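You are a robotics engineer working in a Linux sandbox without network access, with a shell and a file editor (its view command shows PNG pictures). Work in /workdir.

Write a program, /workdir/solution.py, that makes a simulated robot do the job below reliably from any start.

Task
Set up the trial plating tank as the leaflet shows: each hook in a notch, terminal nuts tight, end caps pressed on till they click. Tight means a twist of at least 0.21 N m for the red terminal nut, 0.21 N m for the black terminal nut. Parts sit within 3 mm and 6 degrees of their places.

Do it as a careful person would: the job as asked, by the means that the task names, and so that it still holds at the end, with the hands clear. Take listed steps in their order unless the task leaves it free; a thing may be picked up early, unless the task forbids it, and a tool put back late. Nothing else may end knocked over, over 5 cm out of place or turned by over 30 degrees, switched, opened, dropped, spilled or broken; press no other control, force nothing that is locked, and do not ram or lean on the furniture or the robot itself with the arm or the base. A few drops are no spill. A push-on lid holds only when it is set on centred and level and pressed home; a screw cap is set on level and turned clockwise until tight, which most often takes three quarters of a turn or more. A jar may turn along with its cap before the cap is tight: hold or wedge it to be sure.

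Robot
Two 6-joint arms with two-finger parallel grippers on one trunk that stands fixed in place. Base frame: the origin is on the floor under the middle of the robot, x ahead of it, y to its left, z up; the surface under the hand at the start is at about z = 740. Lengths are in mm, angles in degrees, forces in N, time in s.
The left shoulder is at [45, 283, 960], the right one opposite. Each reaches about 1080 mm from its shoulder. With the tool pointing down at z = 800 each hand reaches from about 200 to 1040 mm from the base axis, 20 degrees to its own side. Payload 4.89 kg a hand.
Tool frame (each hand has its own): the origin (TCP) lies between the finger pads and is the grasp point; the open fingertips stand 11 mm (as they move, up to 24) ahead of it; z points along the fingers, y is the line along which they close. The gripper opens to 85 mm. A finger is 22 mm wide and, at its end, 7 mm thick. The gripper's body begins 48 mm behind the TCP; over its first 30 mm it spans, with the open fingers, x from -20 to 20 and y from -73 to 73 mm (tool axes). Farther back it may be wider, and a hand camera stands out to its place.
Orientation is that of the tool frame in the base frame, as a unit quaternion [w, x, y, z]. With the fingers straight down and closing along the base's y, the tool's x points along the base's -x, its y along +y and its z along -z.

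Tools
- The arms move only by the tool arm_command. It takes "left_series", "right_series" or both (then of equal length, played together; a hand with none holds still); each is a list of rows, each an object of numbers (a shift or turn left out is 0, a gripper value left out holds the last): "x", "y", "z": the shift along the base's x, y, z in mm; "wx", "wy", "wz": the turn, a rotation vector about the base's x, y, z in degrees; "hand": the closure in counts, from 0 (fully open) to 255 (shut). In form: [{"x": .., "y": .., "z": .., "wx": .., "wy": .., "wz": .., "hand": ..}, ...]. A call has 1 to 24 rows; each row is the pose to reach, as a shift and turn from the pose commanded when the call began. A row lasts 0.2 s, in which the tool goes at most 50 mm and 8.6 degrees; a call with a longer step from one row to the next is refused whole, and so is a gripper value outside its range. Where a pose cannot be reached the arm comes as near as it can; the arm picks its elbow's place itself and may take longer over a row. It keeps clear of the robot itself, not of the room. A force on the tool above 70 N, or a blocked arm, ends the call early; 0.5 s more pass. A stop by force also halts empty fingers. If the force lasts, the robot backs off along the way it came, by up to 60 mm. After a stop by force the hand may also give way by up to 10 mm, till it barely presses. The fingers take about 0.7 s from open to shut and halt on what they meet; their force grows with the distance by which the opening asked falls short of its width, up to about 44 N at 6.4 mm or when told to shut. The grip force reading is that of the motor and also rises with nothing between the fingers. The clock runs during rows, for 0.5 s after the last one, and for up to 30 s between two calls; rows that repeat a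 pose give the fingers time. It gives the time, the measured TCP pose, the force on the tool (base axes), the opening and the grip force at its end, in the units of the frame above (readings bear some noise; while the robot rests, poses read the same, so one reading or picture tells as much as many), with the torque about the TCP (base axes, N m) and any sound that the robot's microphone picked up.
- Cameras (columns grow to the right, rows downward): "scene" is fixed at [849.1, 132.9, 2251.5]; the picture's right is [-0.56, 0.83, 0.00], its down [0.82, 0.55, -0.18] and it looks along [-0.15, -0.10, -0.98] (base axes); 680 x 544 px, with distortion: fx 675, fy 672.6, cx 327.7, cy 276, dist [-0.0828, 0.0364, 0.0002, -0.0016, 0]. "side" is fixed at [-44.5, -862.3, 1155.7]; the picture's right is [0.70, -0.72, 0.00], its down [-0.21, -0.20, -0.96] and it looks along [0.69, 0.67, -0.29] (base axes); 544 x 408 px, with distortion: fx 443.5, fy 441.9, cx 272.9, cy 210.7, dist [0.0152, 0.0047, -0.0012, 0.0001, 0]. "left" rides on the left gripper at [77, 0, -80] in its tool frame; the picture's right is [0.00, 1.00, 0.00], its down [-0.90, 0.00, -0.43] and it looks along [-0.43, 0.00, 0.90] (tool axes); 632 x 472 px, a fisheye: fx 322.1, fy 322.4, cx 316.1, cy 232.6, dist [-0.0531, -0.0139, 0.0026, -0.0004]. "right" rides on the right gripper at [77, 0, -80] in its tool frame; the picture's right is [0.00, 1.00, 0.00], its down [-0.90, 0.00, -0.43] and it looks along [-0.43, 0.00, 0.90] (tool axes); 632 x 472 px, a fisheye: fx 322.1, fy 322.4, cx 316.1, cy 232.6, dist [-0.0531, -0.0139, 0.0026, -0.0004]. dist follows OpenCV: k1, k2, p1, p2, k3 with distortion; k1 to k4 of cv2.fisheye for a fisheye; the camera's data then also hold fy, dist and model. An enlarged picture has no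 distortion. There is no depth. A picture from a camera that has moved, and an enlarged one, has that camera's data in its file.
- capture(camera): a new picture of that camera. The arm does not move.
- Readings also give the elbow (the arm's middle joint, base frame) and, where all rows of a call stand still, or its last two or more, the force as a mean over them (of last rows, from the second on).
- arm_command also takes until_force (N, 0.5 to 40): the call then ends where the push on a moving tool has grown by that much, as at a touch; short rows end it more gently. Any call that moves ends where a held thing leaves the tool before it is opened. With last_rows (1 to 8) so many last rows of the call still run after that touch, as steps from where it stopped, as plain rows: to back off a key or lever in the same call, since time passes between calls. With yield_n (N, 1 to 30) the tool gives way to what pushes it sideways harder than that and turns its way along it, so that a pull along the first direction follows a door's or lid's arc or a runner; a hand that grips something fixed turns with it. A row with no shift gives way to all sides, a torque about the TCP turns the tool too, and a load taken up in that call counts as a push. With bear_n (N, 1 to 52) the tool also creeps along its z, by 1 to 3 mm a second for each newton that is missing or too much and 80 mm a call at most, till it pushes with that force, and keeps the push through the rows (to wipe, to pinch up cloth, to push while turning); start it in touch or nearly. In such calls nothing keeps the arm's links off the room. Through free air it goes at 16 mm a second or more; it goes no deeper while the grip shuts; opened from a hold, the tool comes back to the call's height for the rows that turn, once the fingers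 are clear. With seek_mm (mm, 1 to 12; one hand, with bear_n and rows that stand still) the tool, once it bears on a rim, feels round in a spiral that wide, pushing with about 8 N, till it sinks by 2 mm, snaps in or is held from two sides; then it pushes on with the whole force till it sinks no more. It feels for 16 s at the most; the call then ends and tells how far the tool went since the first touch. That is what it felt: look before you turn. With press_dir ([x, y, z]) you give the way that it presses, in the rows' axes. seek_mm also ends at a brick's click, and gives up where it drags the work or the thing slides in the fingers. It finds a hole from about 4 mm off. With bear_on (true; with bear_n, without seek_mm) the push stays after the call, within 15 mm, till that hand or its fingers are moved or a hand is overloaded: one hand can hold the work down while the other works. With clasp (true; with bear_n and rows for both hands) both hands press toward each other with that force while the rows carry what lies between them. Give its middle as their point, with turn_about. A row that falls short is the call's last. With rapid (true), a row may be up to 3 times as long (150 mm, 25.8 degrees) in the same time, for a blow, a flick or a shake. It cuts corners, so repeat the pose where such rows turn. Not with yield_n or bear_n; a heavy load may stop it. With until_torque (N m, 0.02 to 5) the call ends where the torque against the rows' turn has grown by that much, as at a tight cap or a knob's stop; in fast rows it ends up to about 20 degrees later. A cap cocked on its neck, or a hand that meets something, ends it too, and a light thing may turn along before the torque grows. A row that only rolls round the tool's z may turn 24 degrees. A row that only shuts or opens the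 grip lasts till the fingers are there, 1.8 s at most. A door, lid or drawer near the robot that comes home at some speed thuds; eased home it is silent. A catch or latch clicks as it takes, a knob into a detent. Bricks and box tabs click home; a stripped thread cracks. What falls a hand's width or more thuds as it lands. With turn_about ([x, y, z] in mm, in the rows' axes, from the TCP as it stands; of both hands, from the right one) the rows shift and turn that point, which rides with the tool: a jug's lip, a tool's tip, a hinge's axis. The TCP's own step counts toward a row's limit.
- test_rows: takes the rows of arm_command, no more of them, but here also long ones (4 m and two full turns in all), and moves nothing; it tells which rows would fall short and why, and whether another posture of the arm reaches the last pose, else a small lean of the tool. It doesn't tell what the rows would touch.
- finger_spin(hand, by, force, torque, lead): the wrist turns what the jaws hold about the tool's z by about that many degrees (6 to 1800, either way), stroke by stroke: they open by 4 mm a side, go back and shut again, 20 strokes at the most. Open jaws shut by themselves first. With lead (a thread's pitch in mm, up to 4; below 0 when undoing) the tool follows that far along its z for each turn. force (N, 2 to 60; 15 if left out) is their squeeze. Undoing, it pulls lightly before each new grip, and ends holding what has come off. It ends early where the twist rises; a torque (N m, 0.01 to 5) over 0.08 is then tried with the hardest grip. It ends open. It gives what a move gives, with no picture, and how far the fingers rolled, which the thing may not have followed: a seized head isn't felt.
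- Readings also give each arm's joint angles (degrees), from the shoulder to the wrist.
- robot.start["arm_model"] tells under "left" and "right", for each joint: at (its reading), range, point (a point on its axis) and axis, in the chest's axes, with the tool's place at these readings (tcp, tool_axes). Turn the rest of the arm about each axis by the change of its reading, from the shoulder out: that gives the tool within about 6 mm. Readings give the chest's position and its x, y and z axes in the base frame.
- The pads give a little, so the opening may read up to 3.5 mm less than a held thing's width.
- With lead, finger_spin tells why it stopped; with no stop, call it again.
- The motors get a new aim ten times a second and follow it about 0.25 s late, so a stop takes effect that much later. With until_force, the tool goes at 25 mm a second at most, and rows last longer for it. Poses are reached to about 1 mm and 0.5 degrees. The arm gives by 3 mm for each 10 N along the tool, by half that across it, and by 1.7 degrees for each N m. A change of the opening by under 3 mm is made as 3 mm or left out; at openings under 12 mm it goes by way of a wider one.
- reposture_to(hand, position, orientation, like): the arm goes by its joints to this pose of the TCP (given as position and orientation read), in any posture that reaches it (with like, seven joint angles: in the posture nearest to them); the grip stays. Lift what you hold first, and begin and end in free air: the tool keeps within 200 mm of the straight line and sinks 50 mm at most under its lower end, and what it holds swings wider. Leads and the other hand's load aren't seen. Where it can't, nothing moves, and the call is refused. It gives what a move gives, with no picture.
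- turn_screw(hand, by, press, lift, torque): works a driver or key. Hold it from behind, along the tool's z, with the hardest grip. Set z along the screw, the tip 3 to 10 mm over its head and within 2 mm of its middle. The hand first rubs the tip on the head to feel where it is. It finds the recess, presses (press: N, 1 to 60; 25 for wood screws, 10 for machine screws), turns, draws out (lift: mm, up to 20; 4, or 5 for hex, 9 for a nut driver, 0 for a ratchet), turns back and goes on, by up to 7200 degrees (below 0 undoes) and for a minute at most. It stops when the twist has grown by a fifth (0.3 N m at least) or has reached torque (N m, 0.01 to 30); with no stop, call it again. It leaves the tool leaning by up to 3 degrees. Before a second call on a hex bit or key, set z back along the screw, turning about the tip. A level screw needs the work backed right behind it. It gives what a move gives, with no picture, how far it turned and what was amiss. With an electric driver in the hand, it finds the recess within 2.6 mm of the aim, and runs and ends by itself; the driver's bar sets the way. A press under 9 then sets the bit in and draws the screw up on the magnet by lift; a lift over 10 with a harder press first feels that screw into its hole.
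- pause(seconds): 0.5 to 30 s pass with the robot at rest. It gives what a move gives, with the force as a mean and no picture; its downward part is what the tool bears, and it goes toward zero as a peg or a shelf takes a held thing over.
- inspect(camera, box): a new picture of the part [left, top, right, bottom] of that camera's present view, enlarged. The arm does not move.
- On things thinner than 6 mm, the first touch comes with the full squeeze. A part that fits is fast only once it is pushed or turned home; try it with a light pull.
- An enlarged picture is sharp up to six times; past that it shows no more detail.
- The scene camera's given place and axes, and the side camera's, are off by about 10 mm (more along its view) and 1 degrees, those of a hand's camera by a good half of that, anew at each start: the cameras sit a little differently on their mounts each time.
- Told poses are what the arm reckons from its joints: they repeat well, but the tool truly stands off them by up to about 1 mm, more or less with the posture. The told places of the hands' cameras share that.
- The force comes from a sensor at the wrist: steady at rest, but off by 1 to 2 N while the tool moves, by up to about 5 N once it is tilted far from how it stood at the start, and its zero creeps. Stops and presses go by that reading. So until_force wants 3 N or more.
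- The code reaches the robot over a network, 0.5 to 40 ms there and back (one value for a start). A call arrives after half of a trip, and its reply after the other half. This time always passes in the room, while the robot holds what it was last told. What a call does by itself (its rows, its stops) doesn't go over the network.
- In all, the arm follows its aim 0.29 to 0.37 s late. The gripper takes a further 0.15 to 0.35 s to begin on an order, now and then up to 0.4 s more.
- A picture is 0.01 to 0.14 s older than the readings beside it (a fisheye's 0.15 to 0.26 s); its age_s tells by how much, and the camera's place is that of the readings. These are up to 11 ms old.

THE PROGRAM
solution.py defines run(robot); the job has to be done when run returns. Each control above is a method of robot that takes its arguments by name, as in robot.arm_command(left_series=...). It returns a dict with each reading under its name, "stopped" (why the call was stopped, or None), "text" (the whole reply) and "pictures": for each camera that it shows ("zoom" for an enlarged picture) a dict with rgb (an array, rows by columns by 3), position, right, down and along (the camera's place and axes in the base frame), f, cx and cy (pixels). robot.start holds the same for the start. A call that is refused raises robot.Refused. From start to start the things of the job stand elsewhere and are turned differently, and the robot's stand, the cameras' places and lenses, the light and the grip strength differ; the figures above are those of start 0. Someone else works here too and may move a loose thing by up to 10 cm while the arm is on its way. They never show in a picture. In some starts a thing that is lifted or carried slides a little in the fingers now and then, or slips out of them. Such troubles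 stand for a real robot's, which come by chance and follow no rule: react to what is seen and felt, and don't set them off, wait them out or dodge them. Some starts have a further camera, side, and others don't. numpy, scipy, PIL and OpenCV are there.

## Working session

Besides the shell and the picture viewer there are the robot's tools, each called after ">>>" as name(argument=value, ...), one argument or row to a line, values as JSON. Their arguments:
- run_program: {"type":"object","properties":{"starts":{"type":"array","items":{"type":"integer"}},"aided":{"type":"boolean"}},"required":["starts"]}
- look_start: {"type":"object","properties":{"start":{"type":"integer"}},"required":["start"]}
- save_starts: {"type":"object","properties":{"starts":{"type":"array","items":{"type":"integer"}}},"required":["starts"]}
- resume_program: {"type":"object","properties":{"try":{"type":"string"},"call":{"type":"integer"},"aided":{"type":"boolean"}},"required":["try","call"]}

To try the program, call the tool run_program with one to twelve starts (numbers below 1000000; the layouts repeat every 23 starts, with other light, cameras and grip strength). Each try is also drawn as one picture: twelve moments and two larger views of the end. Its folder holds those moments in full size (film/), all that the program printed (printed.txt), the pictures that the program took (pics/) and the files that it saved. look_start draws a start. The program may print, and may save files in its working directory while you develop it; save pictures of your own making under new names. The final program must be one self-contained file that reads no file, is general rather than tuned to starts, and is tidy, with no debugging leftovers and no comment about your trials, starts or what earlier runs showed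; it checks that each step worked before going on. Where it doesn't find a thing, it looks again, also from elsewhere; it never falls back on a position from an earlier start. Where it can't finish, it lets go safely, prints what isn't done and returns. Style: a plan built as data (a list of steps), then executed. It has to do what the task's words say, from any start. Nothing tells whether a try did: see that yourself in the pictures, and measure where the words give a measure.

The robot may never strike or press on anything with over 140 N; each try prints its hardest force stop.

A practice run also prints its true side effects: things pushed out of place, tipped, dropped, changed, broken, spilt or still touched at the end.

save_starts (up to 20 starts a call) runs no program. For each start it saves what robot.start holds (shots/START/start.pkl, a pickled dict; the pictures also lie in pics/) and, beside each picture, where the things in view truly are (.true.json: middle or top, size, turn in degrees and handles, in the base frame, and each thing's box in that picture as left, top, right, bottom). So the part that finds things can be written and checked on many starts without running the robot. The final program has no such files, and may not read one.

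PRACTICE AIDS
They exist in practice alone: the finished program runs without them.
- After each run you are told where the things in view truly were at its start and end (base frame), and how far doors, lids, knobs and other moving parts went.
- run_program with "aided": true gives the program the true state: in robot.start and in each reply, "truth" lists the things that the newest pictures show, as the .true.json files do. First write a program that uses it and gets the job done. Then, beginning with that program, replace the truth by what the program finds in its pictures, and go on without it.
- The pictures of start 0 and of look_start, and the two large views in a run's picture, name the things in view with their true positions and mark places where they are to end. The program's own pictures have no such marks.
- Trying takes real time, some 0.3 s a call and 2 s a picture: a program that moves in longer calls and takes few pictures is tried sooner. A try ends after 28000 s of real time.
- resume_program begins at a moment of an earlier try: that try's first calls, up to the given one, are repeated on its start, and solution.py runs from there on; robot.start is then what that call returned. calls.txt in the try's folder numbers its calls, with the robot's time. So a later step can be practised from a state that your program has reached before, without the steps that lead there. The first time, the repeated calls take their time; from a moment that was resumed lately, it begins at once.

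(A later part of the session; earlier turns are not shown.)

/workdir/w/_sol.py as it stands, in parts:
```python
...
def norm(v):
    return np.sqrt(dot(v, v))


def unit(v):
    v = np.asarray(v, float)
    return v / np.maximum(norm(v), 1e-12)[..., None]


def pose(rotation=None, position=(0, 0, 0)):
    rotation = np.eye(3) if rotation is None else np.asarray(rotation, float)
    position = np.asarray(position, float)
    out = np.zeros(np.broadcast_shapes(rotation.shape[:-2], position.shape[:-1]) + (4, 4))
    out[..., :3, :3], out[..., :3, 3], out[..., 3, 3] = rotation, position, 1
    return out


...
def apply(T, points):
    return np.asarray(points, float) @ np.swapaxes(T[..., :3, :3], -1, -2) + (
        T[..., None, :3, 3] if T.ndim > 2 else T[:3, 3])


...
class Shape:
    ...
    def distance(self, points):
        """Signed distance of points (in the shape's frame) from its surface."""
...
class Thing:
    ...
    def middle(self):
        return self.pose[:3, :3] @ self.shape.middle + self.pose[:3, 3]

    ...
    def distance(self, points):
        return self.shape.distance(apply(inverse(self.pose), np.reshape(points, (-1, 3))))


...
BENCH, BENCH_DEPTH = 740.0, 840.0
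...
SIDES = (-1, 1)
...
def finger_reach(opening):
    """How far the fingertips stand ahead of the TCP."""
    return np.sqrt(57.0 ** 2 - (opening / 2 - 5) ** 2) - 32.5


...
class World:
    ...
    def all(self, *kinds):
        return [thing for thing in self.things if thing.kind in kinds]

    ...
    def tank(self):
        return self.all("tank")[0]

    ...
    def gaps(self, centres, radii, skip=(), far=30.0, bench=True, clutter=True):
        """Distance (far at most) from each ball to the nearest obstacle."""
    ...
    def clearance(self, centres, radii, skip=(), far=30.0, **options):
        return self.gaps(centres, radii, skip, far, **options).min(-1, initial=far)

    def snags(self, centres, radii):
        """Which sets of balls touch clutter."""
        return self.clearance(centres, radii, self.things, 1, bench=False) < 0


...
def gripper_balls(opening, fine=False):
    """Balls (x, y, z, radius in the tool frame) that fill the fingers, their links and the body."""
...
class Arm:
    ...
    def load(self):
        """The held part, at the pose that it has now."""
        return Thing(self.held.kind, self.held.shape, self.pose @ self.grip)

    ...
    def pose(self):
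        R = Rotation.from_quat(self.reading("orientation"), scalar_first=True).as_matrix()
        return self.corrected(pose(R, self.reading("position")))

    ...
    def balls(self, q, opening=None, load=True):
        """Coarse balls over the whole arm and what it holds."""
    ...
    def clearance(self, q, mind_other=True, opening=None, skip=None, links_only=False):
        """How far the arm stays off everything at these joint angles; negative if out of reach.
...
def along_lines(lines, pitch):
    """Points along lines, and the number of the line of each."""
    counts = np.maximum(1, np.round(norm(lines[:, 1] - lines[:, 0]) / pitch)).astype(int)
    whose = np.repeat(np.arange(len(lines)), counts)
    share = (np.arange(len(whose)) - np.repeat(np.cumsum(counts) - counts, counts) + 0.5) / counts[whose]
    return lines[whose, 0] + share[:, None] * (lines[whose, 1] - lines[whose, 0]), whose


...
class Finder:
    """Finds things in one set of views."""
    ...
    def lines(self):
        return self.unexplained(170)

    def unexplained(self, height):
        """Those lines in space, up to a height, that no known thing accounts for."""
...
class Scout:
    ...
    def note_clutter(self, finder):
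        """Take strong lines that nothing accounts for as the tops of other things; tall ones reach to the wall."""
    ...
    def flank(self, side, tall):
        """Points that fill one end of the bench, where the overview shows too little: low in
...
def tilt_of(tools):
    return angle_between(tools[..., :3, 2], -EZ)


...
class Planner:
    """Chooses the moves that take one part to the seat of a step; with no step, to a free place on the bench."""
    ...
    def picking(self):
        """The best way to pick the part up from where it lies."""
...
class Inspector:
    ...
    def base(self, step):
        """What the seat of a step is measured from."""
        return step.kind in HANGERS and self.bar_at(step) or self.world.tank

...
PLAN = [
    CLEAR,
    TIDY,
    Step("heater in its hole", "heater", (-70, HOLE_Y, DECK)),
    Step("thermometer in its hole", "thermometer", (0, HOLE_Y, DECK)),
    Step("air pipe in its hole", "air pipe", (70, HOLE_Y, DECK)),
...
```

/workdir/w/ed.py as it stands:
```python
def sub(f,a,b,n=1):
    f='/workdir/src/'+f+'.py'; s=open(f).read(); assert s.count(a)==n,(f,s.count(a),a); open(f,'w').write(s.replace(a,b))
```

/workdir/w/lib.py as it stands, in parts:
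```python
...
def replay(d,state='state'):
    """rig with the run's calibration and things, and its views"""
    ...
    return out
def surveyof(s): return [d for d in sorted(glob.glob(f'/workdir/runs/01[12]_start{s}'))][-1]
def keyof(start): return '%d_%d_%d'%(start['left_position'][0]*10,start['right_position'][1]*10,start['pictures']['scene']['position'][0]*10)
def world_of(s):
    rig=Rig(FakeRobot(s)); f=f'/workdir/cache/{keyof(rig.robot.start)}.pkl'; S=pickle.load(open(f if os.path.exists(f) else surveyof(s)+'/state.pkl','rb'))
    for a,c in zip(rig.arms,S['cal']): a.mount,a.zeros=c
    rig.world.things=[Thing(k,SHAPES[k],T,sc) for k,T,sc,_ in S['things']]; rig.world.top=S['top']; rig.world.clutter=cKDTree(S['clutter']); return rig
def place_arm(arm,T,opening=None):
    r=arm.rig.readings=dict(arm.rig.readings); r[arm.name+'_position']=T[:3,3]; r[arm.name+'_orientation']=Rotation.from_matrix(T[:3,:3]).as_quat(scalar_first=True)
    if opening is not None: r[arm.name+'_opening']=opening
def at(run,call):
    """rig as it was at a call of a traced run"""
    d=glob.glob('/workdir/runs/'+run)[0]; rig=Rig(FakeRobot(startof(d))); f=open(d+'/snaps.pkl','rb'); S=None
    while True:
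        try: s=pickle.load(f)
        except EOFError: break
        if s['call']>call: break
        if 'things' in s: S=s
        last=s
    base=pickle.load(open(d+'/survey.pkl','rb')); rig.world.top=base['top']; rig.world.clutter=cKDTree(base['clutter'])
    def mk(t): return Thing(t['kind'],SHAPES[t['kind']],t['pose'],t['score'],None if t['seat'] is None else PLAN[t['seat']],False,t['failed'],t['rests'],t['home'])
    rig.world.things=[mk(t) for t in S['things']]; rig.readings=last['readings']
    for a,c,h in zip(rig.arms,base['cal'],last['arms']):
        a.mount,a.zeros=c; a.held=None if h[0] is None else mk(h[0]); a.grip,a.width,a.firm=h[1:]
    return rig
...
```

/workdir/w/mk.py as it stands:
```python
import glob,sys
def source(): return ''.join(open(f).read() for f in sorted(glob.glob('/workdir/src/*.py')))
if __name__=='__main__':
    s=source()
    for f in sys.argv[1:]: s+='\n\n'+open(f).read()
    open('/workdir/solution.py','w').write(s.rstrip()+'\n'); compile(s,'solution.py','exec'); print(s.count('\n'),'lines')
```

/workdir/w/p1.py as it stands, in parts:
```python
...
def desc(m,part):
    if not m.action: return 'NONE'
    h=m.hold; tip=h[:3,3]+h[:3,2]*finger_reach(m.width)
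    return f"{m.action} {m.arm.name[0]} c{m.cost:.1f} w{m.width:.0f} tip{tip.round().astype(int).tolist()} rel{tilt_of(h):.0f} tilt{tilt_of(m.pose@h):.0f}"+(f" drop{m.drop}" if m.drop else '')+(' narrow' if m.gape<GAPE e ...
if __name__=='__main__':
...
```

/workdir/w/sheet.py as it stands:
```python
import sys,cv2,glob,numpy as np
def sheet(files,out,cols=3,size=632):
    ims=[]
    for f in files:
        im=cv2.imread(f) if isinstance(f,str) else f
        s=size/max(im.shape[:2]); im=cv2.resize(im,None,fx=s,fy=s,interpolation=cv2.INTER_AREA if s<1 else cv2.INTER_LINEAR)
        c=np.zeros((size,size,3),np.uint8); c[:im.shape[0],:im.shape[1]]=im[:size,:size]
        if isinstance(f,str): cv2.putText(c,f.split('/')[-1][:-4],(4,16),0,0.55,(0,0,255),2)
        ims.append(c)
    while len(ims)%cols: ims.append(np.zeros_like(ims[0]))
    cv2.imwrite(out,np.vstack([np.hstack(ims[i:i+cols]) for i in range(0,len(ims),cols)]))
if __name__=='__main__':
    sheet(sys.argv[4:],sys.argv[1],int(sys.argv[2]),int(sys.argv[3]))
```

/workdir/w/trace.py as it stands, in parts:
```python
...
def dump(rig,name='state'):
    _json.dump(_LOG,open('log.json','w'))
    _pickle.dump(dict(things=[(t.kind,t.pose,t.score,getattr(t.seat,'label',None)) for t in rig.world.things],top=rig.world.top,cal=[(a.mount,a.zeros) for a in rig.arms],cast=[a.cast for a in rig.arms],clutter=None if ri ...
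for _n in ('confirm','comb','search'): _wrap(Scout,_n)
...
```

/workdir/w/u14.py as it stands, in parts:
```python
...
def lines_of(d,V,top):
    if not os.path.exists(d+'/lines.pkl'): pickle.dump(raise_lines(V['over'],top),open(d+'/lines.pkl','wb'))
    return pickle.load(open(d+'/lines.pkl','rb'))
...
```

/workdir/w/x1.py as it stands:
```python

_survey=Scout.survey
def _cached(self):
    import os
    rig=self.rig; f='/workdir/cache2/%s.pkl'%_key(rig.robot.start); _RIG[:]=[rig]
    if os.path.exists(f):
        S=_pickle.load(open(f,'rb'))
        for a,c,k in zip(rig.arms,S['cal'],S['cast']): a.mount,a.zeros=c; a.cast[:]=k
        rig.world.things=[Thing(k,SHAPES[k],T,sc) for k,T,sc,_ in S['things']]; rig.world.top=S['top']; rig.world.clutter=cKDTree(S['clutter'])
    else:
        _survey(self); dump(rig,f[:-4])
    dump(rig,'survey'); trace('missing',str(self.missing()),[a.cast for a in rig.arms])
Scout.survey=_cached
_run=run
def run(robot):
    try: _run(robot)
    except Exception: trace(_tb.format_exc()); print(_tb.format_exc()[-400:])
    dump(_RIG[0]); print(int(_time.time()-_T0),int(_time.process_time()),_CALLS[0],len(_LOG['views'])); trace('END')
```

View /workdir/w/a.png

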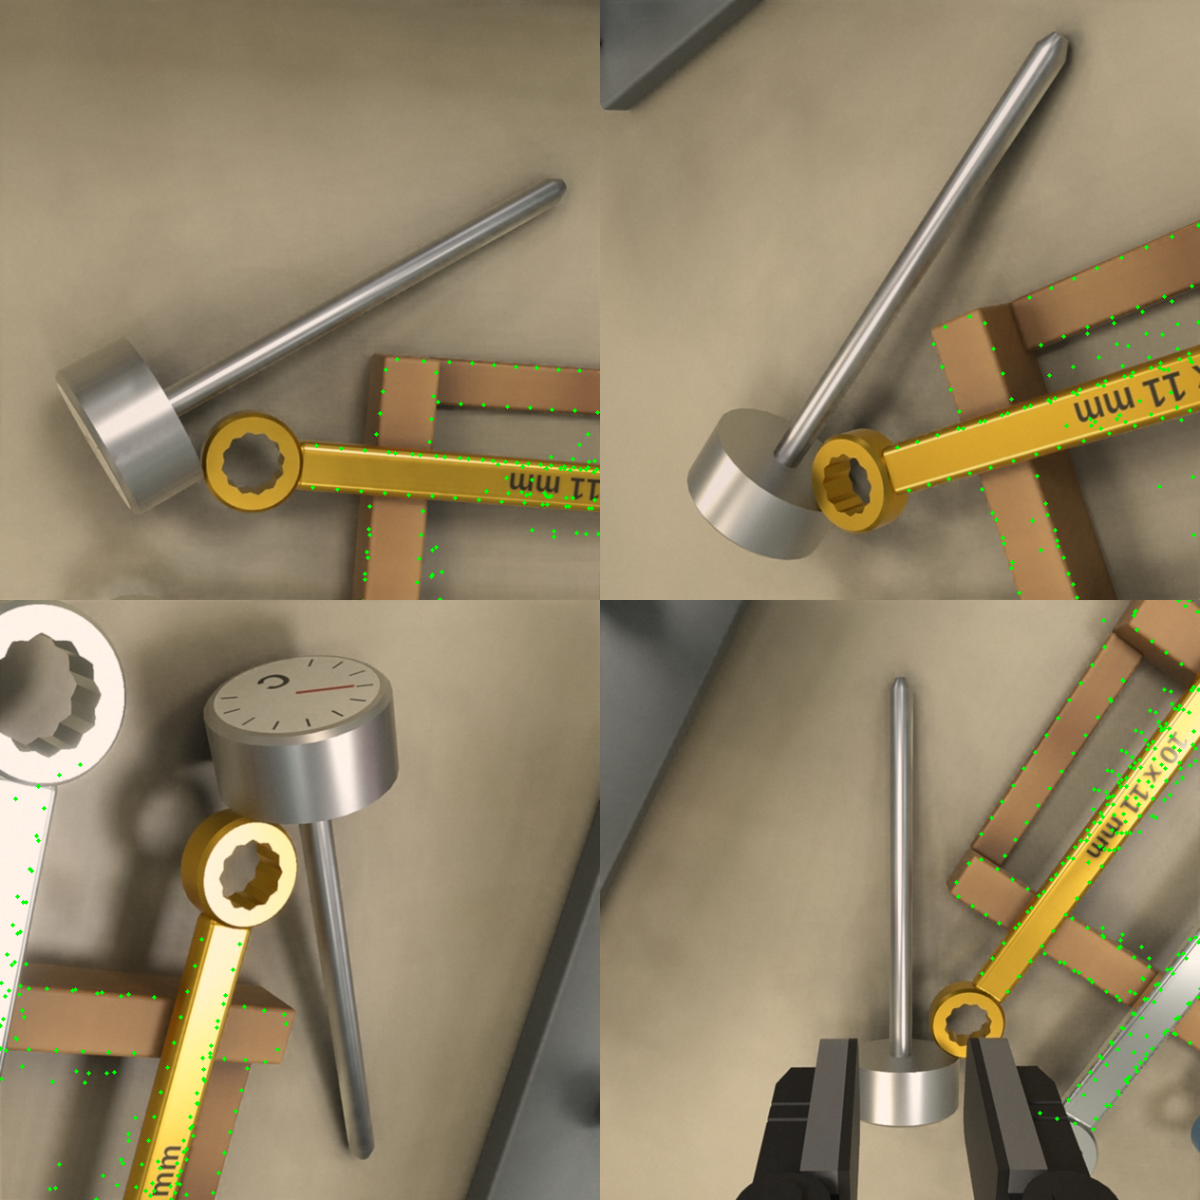

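```bash
cd /workdir && grep -H "> pick pick thermometer" runs/0*_start{18,41,64}/trace.txt 2>/dev/null | cut -c1-170; grep -n "snags\|clutter" src/70_grips.py; sed -n '/^def strain/,/^class Planner/p' src/70_grips.py; python3 w/ns.py 029_start87 5 6
```

```text
runs/024_start41/trace.txt: 288 c201 > pick pick thermometer l c3.8 w32 tip[0, -5, 4] rel45 tilt37 at[712, 428, 755] thermometer in its hole
runs/027_start64/trace.txt: 766 c500 > pick pick thermometer l c4.2 w32 tip[0, -5, 4] rel45 tilt37 at[712, 429, 756] thermometer in its hole
188:        gap[gap > 0] = world.clearance(centres[gap > 0], balls[:, 3], skip, 5, bench=False, clutter=False)
192:            snagged[k[gap > 1]] |= world.snags(centres[gap > 1, ::3], balls[::3, 3])
233:        free[free] = self.world.clearance(apply(tools[free], balls[:, :3]), balls[:, 3], self.skip, 3, clutter=False) > -12
398:            allowed = self.world.clearance(skin, 0, skip, 2, bench=False, clutter=False) - 1
400:                    and self.world.clearance(skin + shifts[:, None], 0, skip, 2, bench=False, clutter=False).min() > allowed):
402:                                               bench=False, clutter=False).min() < -1
422:                    and self.world.clearance(apply(tools, balls[:, :3]), balls[:, 3], skip, 3, clutter=False).min() > 0.2
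424:                                                                  bench=False, clutter=False).min(initial=3) < 1)):
def strain(arm, tools, opening, stand_off, skip):
    """A cost for the tool at each pose, from its tilt and from how near it comes to things and
    to the joints' limits; infinite where it cannot be. A shift by stand_off must be free too, or
    else the way back along the tool."""
    stand_off = -STAND_OFF * tools[:, :3, 2] if stand_off is None else stand_off
    world, q, cost = arm.rig.world, arm.joints(tools), (tilt_of(tools) / 55) ** 2
    cost += np.maximum(0, 1 - np.minimum(q - arm.limits[0], arm.limits[1] - q).min(1) / 15)
    cost[~np.isfinite(cost)] = np.inf
    balls, worst, snagged = gripper_balls(opening, True), np.full(len(tools), 9.0), np.zeros(len(tools), bool)
    for share in (0, 1, 0.15, 0.4, 0.7):
        k = np.nonzero(np.isfinite(cost))[0]
        there = moved(tools[k], share * np.broadcast_to(stand_off, (len(tools), 3))[k])
        centres = apply(there, balls[:, :3])
        gap = np.where((centres[..., 2] - balls[:, 3]).min(1) < world.top + 0.2, -1.0, 9.0)
        gap[gap > 0] = world.clearance(centres[gap > 0], balls[:, 3], skip, 5, bench=False, clutter=False)
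        if share in (0, 1):
            links = arm.clearance(arm.joints(there[gap > 1]), False, opening, skip, links_only=not share)
            gap[gap > 1] = np.where(links > 6, gap[gap > 1], -1)
            snagged[k[gap > 1]] |= world.snags(centres[gap > 1, ::3], balls[::3, 3])
        worst[k] = np.minimum(worst[k], gap)
        cost[worst < 1] = np.inf
    return cost + 0.3 * np.maximum(4.5 - worst, 0) + 2.5 * snagged


def share_well(hold, width, theirs, their_width, margin):
    """Can a gripper come, shut and open at their hold while another has this hold on the same part?"""
    own, fingers, to_own = gripper_balls(width, True), finger_shape(width), inverse(hold) @ theirs
    for gape, back in ((GAPE, 0), (0, 0), (GAPE, 25)):
        balls = gripper_balls(their_width + gape, True)
        centres = apply(to_own @ shift(z=-back), balls[:, :3])
        if ((fingers.distance(centres) - balls[:, 3]).min() < margin
                or (cdist(centres, own[:, :3]) - balls[:, 3:] - own[:, 3]).min() < margin):
            return False
    return True


def cheapest(moves):
    return min(moves, key=lambda move: move.cost, default=NO_MOVE)


def along_legs(legs):
    """Shifts, about 5 mm apart, along a way."""
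    corners = np.cumsum(legs, 0)
    return np.vstack([np.linspace(a, b, int(norm(b - a) / 5) + 2)[1:] for a, b in zip([0 * EZ, *corners], corners)])


class Planner:
```

View /workdir/w/a.png

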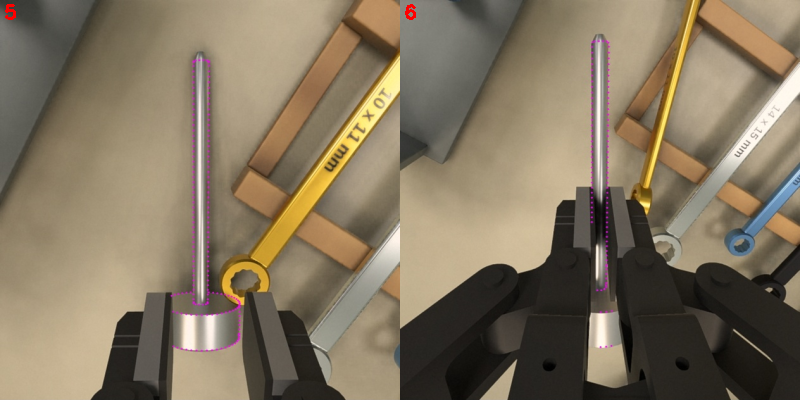

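```bash
cd /workdir && sed -n '/^class Planner/,$p' src/70_grips.py
```

```text
class Planner:
    """Chooses the moves that take one part to the seat of a step; with no step, to a free place on the bench."""

    def __init__(self, rig, part, step=None, skewed=False):
        self.rig, self.world, self.part, self.step, self.skewed = rig, rig.world, part, step, skewed
        self.skip, self._takers, self._part_costs = (part,), {}, {}
        self.holds, self.widths, self.costs = skewed_grips(part, self.admits) if skewed else grips(part.kind)
        if part.seat and part.kind in SMALL:
            self.costs = np.where(self.suits(self.holds, self.widths), self.costs, np.inf)

    def admits(self, tools, opening):
        """A rough test: which tool poses are within reach and not deep in anything."""
        balls, free = gripper_balls(opening), np.any([arm.reaches(tools) for arm in self.rig.arms], 0)
        free[free] = self.world.clearance(apply(tools[free], balls[:, :3]), balls[:, 3], self.skip, 3, clutter=False) > -12
        return free

    # --- what to do with the part in hand

    def seating(self, arm, hold, width):
        """The best way to seat the part with this hold."""
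        step = self.step
        if step is None or not self.suits(hold[None], width)[0]:
            return NO_MOVE
        seats = self.world.tank.pose @ shift(*step.place) @ turn(EZ, np.array(step.turns))
        for drop in step.drops:
            tools = moved(seats, drop * EZ) @ hold
            cost = strain(arm, tools, width + 10, (step.entry + HOVER) * EZ, self.skip) + 0.15 * drop
            usable = np.isfinite(cost)
            cost[usable] = np.maximum(cost[usable], strain(arm, tools[usable], width + 10, None, self.skip))
            if np.isfinite(cost).any():
                effort = np.nan_to_num(np.abs(arm.joints(tools)[:, 5])) / 400
                return Move(cost.min(), "seat", self.part, arm, seats[(cost + effort).argmin()], hold, width, drop=drop)
        return NO_MOVE

    def suits(self, holds, widths):
        """Which holds can seat this kind of part at all."""
        kind, tilt = self.part.kind, tilt_of(holds)
        tips = holds[:, :3, 3] + holds[:, :3, 2] * np.reshape(finger_reach(widths), (-1, 1))
        if kind in SMALL:
            return (tilt < 4) & (tips[:, 2] > 6) & (norm(tips[:, :2]) < (1.8 if kind in NUTS else 6))
        if kind in BARS:
            return (tilt < 50) & (np.abs(holds[:, 1, 1]) > 0.9) & (np.abs(tips[:, 0]) < 30)
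        return (tilt < 50) & (tips[:, 2] > (-15 if kind in HANGERS else -4))

    def takers(self, arm):
        """The best ways for an arm to seat the part if it may take it as it likes."""
        if arm not in self._takers:
            options = np.nonzero(self.suits(self.holds, self.widths))[0] if self.step else np.zeros(0, int)
            if len(self.step.turns if self.step else ()) > 2:
                options = options[np.abs(self.holds[options, 1, 1]) > 0.999]
            merit = self.costs[options] + (tilt_of(self.holds[options]) / 55) ** 2
            moves = ((k, self.seating(arm, self.holds[k], self.widths[k])) for k in options[np.argsort(merit)][:240])
            found = ((move.cost + self.costs[k] + self.mistrust(move.hold), move) for k, move in moves if move.action)
            self._takers[arm] = sorted(itertools.islice(found, 120 if self.part.kind in BARS else 14), key=lambda pair: pair[0])
        return self._takers[arm]

    def passing(self, arm, hold, width, limit):
        """The best way to hand the part to the other arm for seating."""
        rolls = turn(EZ, np.arange(0, 360, 45) if self.step and len(self.step.turns) > 2 else np.zeros(1))
        tries, margin = 0, 1.2 if arm.held else 2.8
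        for cost, taker in self.takers(arm.other):
            if cost + PASS_COST >= limit or tries > 5:
                break
            for theirs in rolls @ taker.hold:
                if share_well(hold, width, theirs, taker.width, margin) and share_well(theirs, taker.width, hold, width, margin):
                    tries += 1
                    strain, where = self.meeting(arm, hold, width, theirs, taker.width)
                    if np.isfinite(strain):
                        return Move(cost + PASS_COST + strain, "pass", self.part, arm.other, where, theirs, taker.width)
        return NO_MOVE

    def meeting(self, arm, hold, width, theirs, their_width):
        """Cost and pose of the part at which both arms can have their holds on it."""
        level = frame(-(hold[:3, 2] + theirs[:3, 2]) + 1e-3, hold[:3, 2] - theirs[:3, 2] + 1e-3 * EX).T
        turns = np.array([turn(EZ, np.arange(0, 360, 20)) @ turn(EX, a) @ turn(EY, b) @ pose(level)
                          for a in (0, -35, 35, -70, 70) for b in (0, -25, 25)]).reshape(-1, 4, 4)
        places = np.array([(max(400, self.world.front + 120) + x, y, self.world.top + z)
                           for x in (0, 100) for y in (0, -150, 150) for z in (170, 280)])
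        poses = moved(turns @ shift(*-self.part.shape.middle), places[:, None]).reshape(-1, 4, 4)
        over_tank = (np.abs(apply(inverse(self.world.tank.pose), places)[:, :2]) < (190, 150)).all(1)
        cost = np.repeat((places[:, 2] - self.world.top) / 500 + over_tank, len(turns))
        sides = ((arm, hold, width), (arm.other, theirs, their_width))
        for one, its, _ in sides:
            for tools in (poses @ its, poses @ its @ shift(z=-STAND_OFF)):
                q = one.joints(tools)
                cost += 0.1 * (tilt_of(tools) / 55) ** 2 + np.maximum(0, 1 - np.minimum(q - one.limits[0], one.limits[1] - q).min(1) / 20)
        wrists = [(poses @ its @ shift(z=-TOOL_LENGTH))[:, 1, 3] * one.side for one, its, _ in sides]
        cost += np.maximum(0, sum(wrists) + 100) / 60 + self.whim(len(cost))
        best = np.argsort(cost)[:min(60, np.isfinite(cost).sum())]
        for k in np.array_split(best, 4):
            if not len(k):
                break
            joints = [one.joints(poses[k] @ its) for one, its, _ in sides]
            (a, a_sizes), (b, b_sizes) = (one.balls(q, size + GAPE, False) for (one, _, size), q in zip(sides, joints))
            apart = norm(a[:, :, None] - b[:, None]) - a_sizes[:, None] - b_sizes
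            gap = np.minimum(apart[:, :LINKS].min((1, 2)), apart[:, :, :LINKS].min((1, 2)))
            for one, its, size in sides:
                for back in (0, STAND_OFF):
                    gap = np.minimum(gap, one.clearance(one.joints(poses[k] @ its @ shift(z=-back)), False, size + GAPE, self.skip))
            gap = np.minimum(gap, self.world.clearance(apply(poses[k], self.part.shape.sparse_skin), 0, self.skip))
            if gap.max() > 25:
                return cost[k[(gap > 25).argmax()]], poses[k[(gap > 25).argmax()]]
        return np.inf, None

    @cached_property
    def free_places(self):
        """The two roomiest places near the front of the bench."""
        nearest = max(350, self.world.front + 100)
        cells = np.array([(nearest + x, y, self.world.top + 8) for x in range(0, 170, 25) for y in range(-500, 500, 25)])
        room = [replace(thing, pose=thing.home).distance(cells) for thing in self.world.things if thing.home is not None]
        room = np.min([*room, self.world.gaps(cells, 0, self.skip, 150, bench=False)], 0)
        merit = room - np.abs(cells[:, :2] - (nearest + 70, 0)) @ (0.1, 0.08)
        first = cells[merit.argmax()]
        return first, cells[(merit - 1e3 * (norm(cells - first) < 180)).argmax()]

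    def resting(self, arm, hold, width):
        """The best way to put the part down where it is easy to take up again; at worst just as it hangs."""
        shape, balls, poses, cost = self.part.shape, gripper_balls(width + GAPE, True), [], []
        for down, further in rests(self.part.kind) + [(hold[:3, 2], 3)]:
            lying = pose(frame(-unit(down), (0.6, 0.1, 0.8)).T) @ shift(*-shape.middle)
            lying = moved(lying, EZ * (1 - apply(lying, shape.skin)[:, 2].min()))
            tool = lying @ hold
            rise, slope = max(0, 0.5 + (balls[:, 3] - apply(tool, balls[:, :3])[:, 2]).max()), abs(tool[2, 1])
            if tilt_of(tool) < 78 and slope < 0.7 and rise < 15:
                poses += [moved(turn(EZ, np.arange(0, 360, 30)) @ lying, (*place[:2], self.world.top + rise))
                          for place in self.free_places]
                futile = self.part.rests * bool(self.step) * (3 if abs(lying[2, 2] - self.part.pose[2, 2]) < 0.3 else 1)
                cost += [REST_COST * (1 + further) + futile + slope + rise / (1 if self.part.kind in SMALL else 8)] * 24
        if not poses:
            return NO_MOVE
        poses, cost = np.vstack(poses), np.array(cost)
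        cost += 0.15 * np.maximum(0, 30 - self.world.clearance(apply(poses, shape.sparse_skin), 0, self.skip, bench=False))
        cost += strain(arm, poses @ hold, width + GAPE, None, self.skip) + self.whim(len(cost))
        return Move(cost.min(), "rest", self.part, arm, poses[cost.argmin()], hold, width) if np.isfinite(cost.min()) else NO_MOVE

    def onward(self, arm, hold, width, limit=np.inf):
        """The best next move for an arm that has this hold on the part."""
        best = self.seating(arm, hold, width)
        best = replace(best, cost=best.cost + self.mistrust(hold))
        if min(best.cost, limit) > PASS_COST + 0.5:
            best = cheapest([best, self.passing(arm, hold, width, min(best.cost, limit))])
        if min(best.cost, limit) > REST_COST:
            best = cheapest([best, self.resting(arm, hold, width)])
        return best

    def mistrust(self, holds):
        """A cost for holds like those that have failed."""
        return sum(1.5 * np.exp(-norm(holds[..., :3, 3] - failed[:3, 3]) / 12) for failed in self.part.failed)

    def whim(self, count):
        """Random costs, so that a move that has not helped is not planned just the same again."""
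        return self.rig.random.random(count) * min(len(self.part.failed) + self.part.rests, 4) / 2

    # --- getting the part out

    @cached_property
    def holders(self):
        """The stand or the tank, if the part is an instrument that sticks in one of their holes."""
        rod = apply(self.part.pose, np.linspace(0, self.part.shape.bounds[0, 2], 30)[:, None] * EZ)
        return [thing for thing in self.world.all("stand", "tank") if self.part.kind in INSTRUMENTS and thing.distance(rod).min() < -1.5]

    @cached_property
    def ways(self):
        """Ways out to try, as tuples of legs, the plainest first."""
        lengthwise = self.part.pose[:3, 2] * np.sign(self.part.pose[2, 2])
        if self.holders:
            return [(tuple(lengthwise * 125),)]
        nearest = min(self.world.all(*FIXTURES), key=lambda fixture: fixture.distance(self.part.middle)[0])
        ways = [[lift * EZ] for lift in (70, 140)] + [[3 * EZ, run * lengthwise, 70 * EZ] for run in (50, 130)]
        ways += [[rise * EZ, run * way, lift * EZ] for run in (12, 40, 90, 160) for rise in (4, 22, 50) for lift in (70, 140)
                 for way in bearing(heading(nearest.pose) + np.arange(0, 360, 30))]
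        return [tuple(map(tuple, legs)) for legs in ways]

    def part_cost(self, legs):
        """What it costs to move the part alone along the legs: it may brush loose parts, and nothing else."""
        if legs not in self._part_costs:
            skin, shifts, loose = self.part.skin, along_legs(legs), self.world.loose
            skip, cost = [self.part, *loose, *self.holders], np.inf
            allowed = self.world.clearance(skin, 0, skip, 2, bench=False, clutter=False) - 1
            if (self.world.clearance(skin + shifts[-1], 0, self.skip, 12) > 10
                    and self.world.clearance(skin + shifts[:, None], 0, skip, 2, bench=False, clutter=False).min() > allowed):
                brushed = self.world.clearance(skin + shifts[:, None], 0, [self.part, *self.world.without(*loose)], 2,
                                               bench=False, clutter=False).min() < -1
                cost = norm(np.array(legs)).sum() / 400 + 0.15 * len(legs) + 2 * brushed
            self._part_costs[legs] = cost
        return self._part_costs[legs]

    def way_out(self, arm, hold, width):
        """Cost and corners (as shifts) of the best way to take the part out into free air."""
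        tool, balls, best = self.part.pose @ hold, gripper_balls(width, True), (np.inf, None)
        skip = [self.part, *self.world.loose]
        turned_skin = apply(self.part.pose @ squared(hold, width), self.part.shape.skin) if self.skewed else None
        backward = [] if self.holders else [((0, 0, 5), tuple(-130 * tool[:3, 2]))]
        for number, legs in enumerate(self.ways[:2] + backward + self.ways[2:]):
            if best[0] < 1 + number / 40:
                break
            cost = self.part_cost(legs)
            if cost >= best[0]:
                continue
            shifts = along_legs(legs)
            tools = moved(tool, shifts[::-2])
            if (arm.reaches(tools).all() and arm.clearance(arm.joints(tools[:1]), False, width, self.skip)[0] > 4
                    and self.world.clearance(apply(tools, balls[:, :3]), balls[:, 3], skip, 3, clutter=False).min() > 0.2
                    and not (self.skewed and self.world.clearance(turned_skin + shifts[shifts[:, 2] > 55, None], 0, skip, 3,
                                                                  bench=False, clutter=False).min(initial=3) < 1)):
                best = cost, np.cumsum(legs, 0)
        return best

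    def approaches(self, numbers):
        """Those of the numbered holds at which the open fingers can get: cost, arm, number and gape."""
        options, tools = [], self.part.pose @ self.holds[numbers]
        for arm, width in itertools.product(self.rig.arms, np.unique(self.widths[numbers])):
            k = np.nonzero(self.widths[numbers] == width)[0]
            for gape, extra in ((GAPE, 0), (NARROW_GAPE, 1)):
                cost = strain(arm, tools[k], width + gape, None, self.skip) + self.costs[numbers[k]] + extra
                cost += 3 * np.abs(tools[k, 2, 1]) * (abs(self.part.pose[2, 2]) < 0.3) + self.mistrust(self.holds[numbers[k]])
                options += [(c, arm, j, gape) for c, j in zip(cost, numbers[k]) if np.isfinite(c)]
                k = k[~np.isfinite(cost)]
        return options

    def picking(self):
        """The best way to pick the part up from where it lies."""
        tools, best, tried, onwards = self.part.pose @ self.holds, NO_MOVE, [], {}
        numbers = np.nonzero((tilt_of(tools) < 80) & (np.abs(tools[:, 2, 1]) < 0.6))[0]
        numbers = numbers[np.argsort(self.costs[numbers] + self.mistrust(self.holds[numbers]))]
        least_onward = np.where(self.suits(self.holds, self.widths), 0, PASS_COST) if self.step else np.full(len(tools), REST_COST)
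        for batch in np.array_split(numbers, len(numbers) // 3000 + 1):
            options = [] if best.action else self.approaches(batch)
            for cost, arm, k, gape in sorted(options, key=lambda option: option[0] + least_onward[option[2]]):
                hold, width = self.holds[k], self.widths[k]
                if cost + least_onward[k] >= best.cost or len(tried) > 100:
                    break
                if not opens_round(self.part.shape, hold[None], width + gape, 1)[0] or any(
                        one is arm and dot(hold[:3, :3], other[:3, :3]).min() > 0.99 and norm(hold[:3, 3] - other[:3, 3]) < 9
                        for one, other in tried):
                    continue
                likeness = arm, *inverse(hold)[:3, 2 * (self.part.kind in SMALL):].round(1).flat
                if likeness not in onwards:
                    onwards[likeness] = self.onward(arm, hold, width, best.cost - cost).cost
                    tried += [(arm, hold)] * bool(np.isfinite(onwards[likeness]))
                if cost + onwards[likeness] < best.cost:
                    extra, way_out = self.way_out(arm, hold, width)
                    best = cheapest([best, Move(cost + onwards[likeness] + extra, "pick", self.part, arm, self.part.pose, hold,
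                                                width, gape, way_out=way_out, skewed=self.skewed)])
        return best
```

```bash
cd /workdir/w && export OMP_NUM_THREADS=1 OPENBLAS_NUM_THREADS=1 && sed -n '/^def along_lines/,/^def /p' ../src/50_lines.py | head -12; cat > q17.py <<'EOF'
from lib import *
for run in sys.argv[1:]:
    d='/workdir/runs/'+run; rig,V=replay(d,'survey'); F=Finder(rig.world,V['over'][:42]); L,W=F.unexplained(400)
    th=rig.world.all('thermometer')[0]
    near=[k for k in range(len(L)) if th.distance(np.linspace(*L[k],20)).min()<30 and W[k]>3]
    for k in near: print(L[k].round().astype(int).tolist(),round(W[k],1),int(norm(L[k,1]-L[k,0])))
    pickle.dump((L,W),open(d+'/lines.pkl','wb'))
EOF
python3 q17.py 029_start87
```

```text
def along_lines(lines, pitch):
    """Points along lines, and the number of the line of each."""
    counts = np.maximum(1, np.round(norm(lines[:, 1] - lines[:, 0]) / pitch)).astype(int)
    whose = np.repeat(np.arange(len(lines)), counts)
    share = (np.arange(len(whose)) - np.repeat(np.cumsum(counts) - counts, counts) + 0.5) / counts[whose]
    return lines[whose, 0] + share[:, None] * (lines[whose, 1] - lines[whose, 0]), whose


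[[683, 443, 758], [565, 445, 758]] 48.2 118
[[589, 437, 757], [683, 435, 757]] 41.0 94
[[606, 436, 759], [667, 435, 757]] 15.5 61
[[561, 476, 758], [701, 476, 757]] 25.6 139
[[655, 425, 743], [598, 425, 743]] 31.4 57
[[595, 416, 744], [654, 416, 744]] 23.8 58
[[656, 436, 752], [656, 416, 752]] 36.9 19
[[627, 382, 741], [659, 403, 740]] 27.0 37
[[707, 426, 761], [633, 379, 749]] 4.5 89
[[652, 414, 741], [609, 415, 741]] 26.2 42
[[669, 395, 746], [637, 376, 742]] 9.9 37
[[651, 414, 739], [610, 414, 740]] 6.6 40
[[632, 386, 740], [666, 407, 742]] 8.5 40
[[667, 416, 754], [668, 434, 752]] 20.7 17
[[683, 404, 738], [639, 378, 735]] 3.3 51
[[628, 377, 750], [648, 391, 756]] 4.3 24
[[666, 393, 740], [635, 375, 742]] 5.2 36
[[667, 418, 755], [667, 433, 754]] 5.2 14
[[665, 441, 809], [706, 443, 779]] 4.9 50
[[656, 416, 752], [667, 416, 753]] 16.3 11
[[666, 399, 758], [646, 387, 757]] 3.5 23
[[645, 437, 761], [672, 435, 757]] 3.1 28
[[668, 417, 752], [668, 434, 753]] 3.7 17
[[690, 410, 733], [660, 393, 737]] 3.5 34
[[729, 416, 734], [698, 411, 748]] 3.4 34
[[642, 415, 740], [631, 414, 742]] 4.3 10
[[699, 485, 765], [707, 470, 757]] 7.1 19
[[689, 413, 741], [701, 421, 743]] 3.2 14
[[655, 417, 761], [655, 426, 758]] 3.8 9
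[[648, 394, 750], [637, 387, 748]] 3.1 13
[[645, 422, 744], [656, 421, 744]] 4.7 10
[[643, 422, 746], [656, 420, 742]] 4.4 13
[[712, 468, 763], [725, 472, 759]] 4.1 14
[[705, 436, 780], [715, 444, 784]] 4.8 12
[[671, 424, 749], [672, 434, 746]] 3.1 10
[[693, 428, 762], [702, 432, 759]] 5.5 10
[[722, 433, 778], [717, 447, 767]] 3.7 18
[[706, 413, 740], [693, 406, 742]] 3.4 14
[[682, 452, 741], [689, 452, 740]] 3.3 7
[[678, 452, 736], [691, 451, 738]] 3.6 12
[[707, 470, 758], [718, 468, 764]] 3.5 12
[[641, 419, 751], [649, 418, 750]] 3.0 7
```

```bash
cd /workdir/w && export OMP_NUM_THREADS=1 OPENBLAS_NUM_THREADS=1 && cat > e_f.py <<'EOF'
from ed import sub
sub('60_scout','''        self.world.clutter = cKDTree(np.vstack([points, backs, *(self.flank(side, tall) for side in SIDES)]))
''','''        flanks = [self.flank(side, tall) for side in SIDES]
        self.world.clutter = cKDTree(np.vstack([points, backs, self.knobs(lines[weights > 20]), *flanks]))

    def knobs(self, lines):
        """Points past the ends of long raised lines away from the tank: round ends leave no lines of their own."""
        lines = lines[(norm(lines[:, 1] - lines[:, 0]) > 50) & (lines[..., 2].min(1) > self.world.top + 10)]
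        points = np.reshape([lines + past * unit(lines - lines[:, ::-1]) for past in range(2, 23, 5)], (-1, 3))
        points = points[np.abs(points[:, 1] - self.world.tank.middle[1]) > 330]
        return points[self.world.gaps(points, 0, bench=False, clutter=False) > 3]
''')
EOF
python3 e_f.py; cat > q17.py <<'EOF'
from lib import *
def desc(m):
    h=m.hold; tip=h[:3,3]+h[:3,2]*finger_reach(m.width)
    return f"{m.action} {m.arm.name[0]} c{m.cost:.1f} w{m.width:.0f} tip{tip.round().astype(int).tolist()} rel{tilt_of(h):.0f} tilt{tilt_of(m.pose@h):.0f}"
for run in sys.argv[1:]:
    d='/workdir/runs/'+run; rig,V=replay(d,'survey'); F=Finder(rig.world,V['over'][:42])
    if os.path.exists(d+'/lines.pkl'): F._lines=pickle.load(open(d+'/lines.pkl','rb'))
    else: pickle.dump(F.unexplained(400),open(d+'/lines.pkl','wb'))
    for a in rig.arms: place_arm(a,a.home)
    th=rig.world.all('thermometer')[0]
    for new in (0,1):
        if new: Scout(rig).note_clutter(F)
        m=Planner(rig,th,PLAN[3]).picking(); b=gripper_balls(m.width+m.gape,True)
        print(run,len(rig.world.clutter.data),desc(m),rig.world.clearance(apply(th.pose@m.hold,b[:,:3]),b[:,3],rig.world.things,20,bench=False).round(1))
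EOF
python3 q17.py 029_start87 027_start64
```

```text
029_start87 8474 pick l c4.8 w6 tip[0, -7, -32] rel75 tilt7 0.3
029_start87 8550 pick l c4.8 w6 tip[0, -7, -32] rel75 tilt7 0.3
027_start64 4395 pick l c4.2 w32 tip[0, -5, 4] rel45 tilt37 -18.7
027_start64 9065 pick l c6.7 w6 tip[0, -7, -28] rel105 tilt23 -17.8
```

```bash
cd /workdir/w && export OMP_NUM_THREADS=1 OPENBLAS_NUM_THREADS=1 && cat > e_g.py <<'EOF'
from ed import sub
sub('60_scout','''        flanks = [self.flank(side, tall) for side in SIDES]
        self.world.clutter = cKDTree(np.vstack([points, backs, self.knobs(lines[weights > 20]), *flanks]))

    def knobs(self, lines):
        """Points past the ends of long raised lines away from the tank: round ends leave no lines of their own."""
        lines = lines[(norm(lines[:, 1] - lines[:, 0]) > 50) & (lines[..., 2].min(1) > self.world.top + 10)]
        points = np.reshape([lines + past * unit(lines - lines[:, ::-1]) for past in range(2, 23, 5)], (-1, 3))
        points = points[np.abs(points[:, 1] - self.world.tank.middle[1]) > 330]
        return points[self.world.gaps(points, 0, bench=False, clutter=False) > 3]
''','''        self.world.clutter = cKDTree(np.vstack([points, backs, *(self.flank(side, tall) for side in SIDES)]))
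        self.world.bystanders = cKDTree(self.bystanders(lines[weights > 15]))

    def bystanders(self, lines):
        """Points on raised lines away from the tank, and past the ends of long ones, as round ends leave no lines."""
        lines = lines[lines[..., 2].min(1) > self.world.top + 6]
        long = lines[norm(lines[:, 1] - lines[:, 0]) > 50]
        ends = np.reshape([long + past * unit(long - long[:, ::-1]) for past in range(2, 23, 5)], (-1, 3))
        points = np.vstack([along_lines(lines, 4)[0], ends])
        points = points[np.abs(points[:, 1] - self.world.tank.middle[1]) > APART]
        return points[self.world.gaps(points, 0, bench=False, clutter=False) > 4]
''')
sub('60_scout','''> 330) & (gap > 45)''','''> APART) & (gap > 45)''')
sub('60_scout','''IN_PLACE = (30''','''APART = 330  # how far to either side of the tank other people's things begin
IN_PLACE = (30''')
sub('30_world','''    """The bench top, the things found on it, and clutter: points on whatever else stands there."""

    def __init__(self):
        self.top, self.things, self.clutter = BENCH, [], None
''','''    """The bench top, the things found on it, and clutter: points on whatever else may stand there.
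    The bystanders are points on what surely does."""

    def __init__(self):
        self.top, self.things, self.clutter, self.bystanders = BENCH, [], None, cKDTree(np.zeros((0, 3)))
''')
sub('30_world','''        """Which sets of balls touch clutter."""
        return self.clearance(centres, radii, self.things, 1, bench=False) < 0
''','''        """For each set of balls, a cost for touching clutter and for coming near bystanders."""
        gap = (self.bystanders.query(centres, distance_upper_bound=60)[0] - radii).min(-1)
        return 2.5 * (self.clearance(centres, radii, self.things, 1, bench=False) < 0) + np.clip(8 - gap, 0, 10) * 0.6
''')
sub('70_grips','''    balls, worst, snagged = gripper_balls(opening, True), np.full(len(tools), 9.0), np.zeros(len(tools), bool)''',
'''    balls, worst, snags = gripper_balls(opening, True), np.full(len(tools), 9.0), np.zeros(len(tools))''')
sub('70_grips','''            snagged[k[gap > 1]] |= world.snags(centres[gap > 1, ::3], balls[::3, 3])
''','''            np.maximum.at(snags, k[gap > 1], world.snags(centres[gap > 1, ::3], balls[::3, 3]))
''')
sub('70_grips',''' + 2.5 * snagged''',''' + snags''')
sub('75_room','''5 * world.snags(skin, 3).any()''','''2 * world.snags(skin, 3).max()''')
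EOF
python3 e_g.py; python3 - <<'EOF'
import re
for f in ('trace.py',):
    s=open(f).read(); s=s.replace("cast=[a.cast for a in rig.arms],clutter","cast=[a.cast for a in rig.arms],by=rig.world.bystanders.data,clutter"); open(f,'w').write(s)
s=open('x1.py').read(); s=s.replace("rig.world.clutter=cKDTree(S['clutter'])","rig.world.clutter=cKDTree(S['clutter']); rig.world.bystanders=cKDTree(S['by'])"); open('x1.py','w').write(s)
s=open('lib.py').read(); s=s.replace("rig.world.clutter=cKDTree(base['clutter'])","rig.world.clutter=cKDTree(base['clutter']); rig.world.bystanders=cKDTree(base.get('by',np.zeros((0,3))))"); open('lib.py','w').write(s)
EOF
rm -f ../cache2/*; sed -i 's/,rig.world.clearance(apply(th.*/,(rig.world.bystanders.query(apply(th.pose@m.hold,b[:,:3]))[0]-b[:,3]).min().round(1),rig.world.bystanders.n)/' q17.py; python3 q17.py 029_start87 027_start64 024_start41
```

```text
029_start87 8474 pick l c4.8 w6 tip[0, -7, -32] rel75 tilt7 inf 0
029_start87 8473 pick l c5.5 w32 tip[0, -7, 11] rel105 tilt23 5.5 712
027_start64 4395 pick l c4.2 w32 tip[0, -5, 4] rel45 tilt37 inf 0
027_start64 8987 pick l c7.4 w32 tip[-2, -6, 5] rel60 tilt26 9.2 561
024_start41 4403 pick l c3.8 w32 tip[0, -5, 4] rel45 tilt37 inf 0
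024_start41 8935 pick l c5.1 w6 tip[0, -4, -61] rel75 tilt7 5.3 313
```

```bash
cd /workdir && sed -n '1,165p' src/70_grips.py | sed -n '/^def grips/,/^def skewed_grips/p'; cat runs/02[789]*/trace.txt | grep -A12 "> pick pick cap" | grep "> pick pick cap\|! pick\|> seat\|> put\|> hand" | awk '/> pick pick cap/{match($0,/tip\[.*\] rel[0-9]+/); g=substr($0,RSTART,RLENGTH); sub(/tip\[-?[0-9]+, -?[0-9]+, /,"",g); next} g!=""{r=($0~/! pick/)?"FAIL":"ok"; c[g" "r]++; g=""} END{for(k in c) print k,c[k]}' | sort -n | tr '\n' ';'
```

```text
def grips(kind):
    """Holds, their widths and their costs."""
    found = []
    for anchor, axes, width in grip_sites(kind):
        ways = np.array([(apply(turn(axis, np.arange(0, 360, 15)), [EX if axis[2] else EZ])[:, 0], [axis] * 24) for axis in axes])
        z, y = ways.transpose(1, 0, 2, 3).reshape(2, -1, 3)
        depths = (-2, 1.5, 4, 7) if kind in SMALL + INSTRUMENTS else (0, 2, 3.5, 6, 10)
        holds = np.vstack([pose(frame(z, cross(y, z)), anchor + z * (depth - finger_reach(width))) for depth in depths])
        cost = looseness(kind, holds, width)
        holds, cost = holds[np.isfinite(cost)], cost[np.isfinite(cost)]
        found += [(holds @ turn(EZ, flip), np.full(len(cost), float(width)), cost) for flip in (0, 180)]
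    return tuple(np.concatenate(column) for column in zip(*found))


@cache
def attitudes():
    """Rotations of a tool that points anywhere from straight down to nearly level."""
    ways = np.array([bearing(a) * np.sin(t) - EZ * np.cos(t) for t in np.radians(np.arange(0.1, 76, 7.5))
                     for a in spread(0, 360, min(360, 9 / np.sin(t)))])
    R = (pose(frame(ways, (0.6, 0.1, 0.8)))[:, None] @ turn(EZ, np.arange(0, 360, 10)))[..., :3, :3].reshape(-1, 3, 3)
    return R[np.abs(R[:, 2, 1]) < 0.6]


def skewed_grips(part, admits):
0] rel0 ok 1;4] rel15 ok 12;6] rel8 ok 1;7] rel0 FAIL 2;7] rel0 ok 97;7] rel15 ok 2;8] rel45 ok 2;8] rel8 ok 1;9] rel180 ok 4;9] rel90 ok 2;10] rel0 ok 10;12] rel60 FAIL 1;12] rel60 ok 5;13] rel0 FAIL 5;13] rel150 ok 1;14] rel37 ok 1;
```

```bash
cd /workdir/w && export OMP_NUM_THREADS=1 OPENBLAS_NUM_THREADS=1 && cat > q18.py <<'EOF'
from lib import *
for d in sorted(glob.glob('/workdir/runs/'+sys.argv[1])):
    rig,V=replay(d,'survey'); F=Finder(rig.world,V['over'][:42])
    if os.path.exists(d+'/lines.pkl'): F._lines=pickle.load(open(d+'/lines.pkl','rb'))
    else: pickle.dump(F.unexplained(400),open(d+'/lines.pkl','wb'))
    Scout(rig).note_clutter(F); B=rig.world.bystanders.data
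    print(d[-2:],len(B),[(t.kind,t.middle.round().astype(int).tolist(),int((t.distance(B)<25).sum())) for t in rig.world.things if len(B) and t.kind not in('shelf','leaflet') and (t.distance(B)<25).any()],flush=True)
EOF
(python3 q18.py '028*' > q15a.txt 2>&1 &); python3 q18.py '029*'; sleep 20; cat q15a.txt
```

```text
77 558 [('rack', [739, -374, 798], 2), ('anode', [522, -436, 745], 9)]
78 519 []
79 830 []
80 828 [('thermometer', [663, 347, 750], 10)]
81 391 [('rack', [776, -321, 799], 4)]
82 772 [('thermometer', [708, 269, 756], 14)]
83 676 [('rack', [730, -320, 798], 2)]
84 834 []
85 697 [('thermometer', [584, 475, 797], 7)]
86 706 []
87 712 [('thermometer', [676, 407, 750], 25)]
88 676 [('stand', [751, 279, 796], 1)]
59 866 [('rack', [786, -472, 797], 1), ('thermometer', [708, 269, 754], 12)]
61 828 []
62 635 [('thermometer', [584, 474, 798], 12)]
67 857 [('rack', [680, -270, 796], 4), ('anode', [656, -416, 744], 2), ('thermometer', [744, 571, 796], 8)]
68 842 [('rack', [682, -382, 798], 2)]
69 845 [('cathode bar', [652, 382, 748], 10)]
70 796 [('thermometer', [716, 342, 763], 31)]
71 648 [('rack', [730, -370, 796], 2), ('anode bar', [636, 379, 747], 4)]
72 713 []
```

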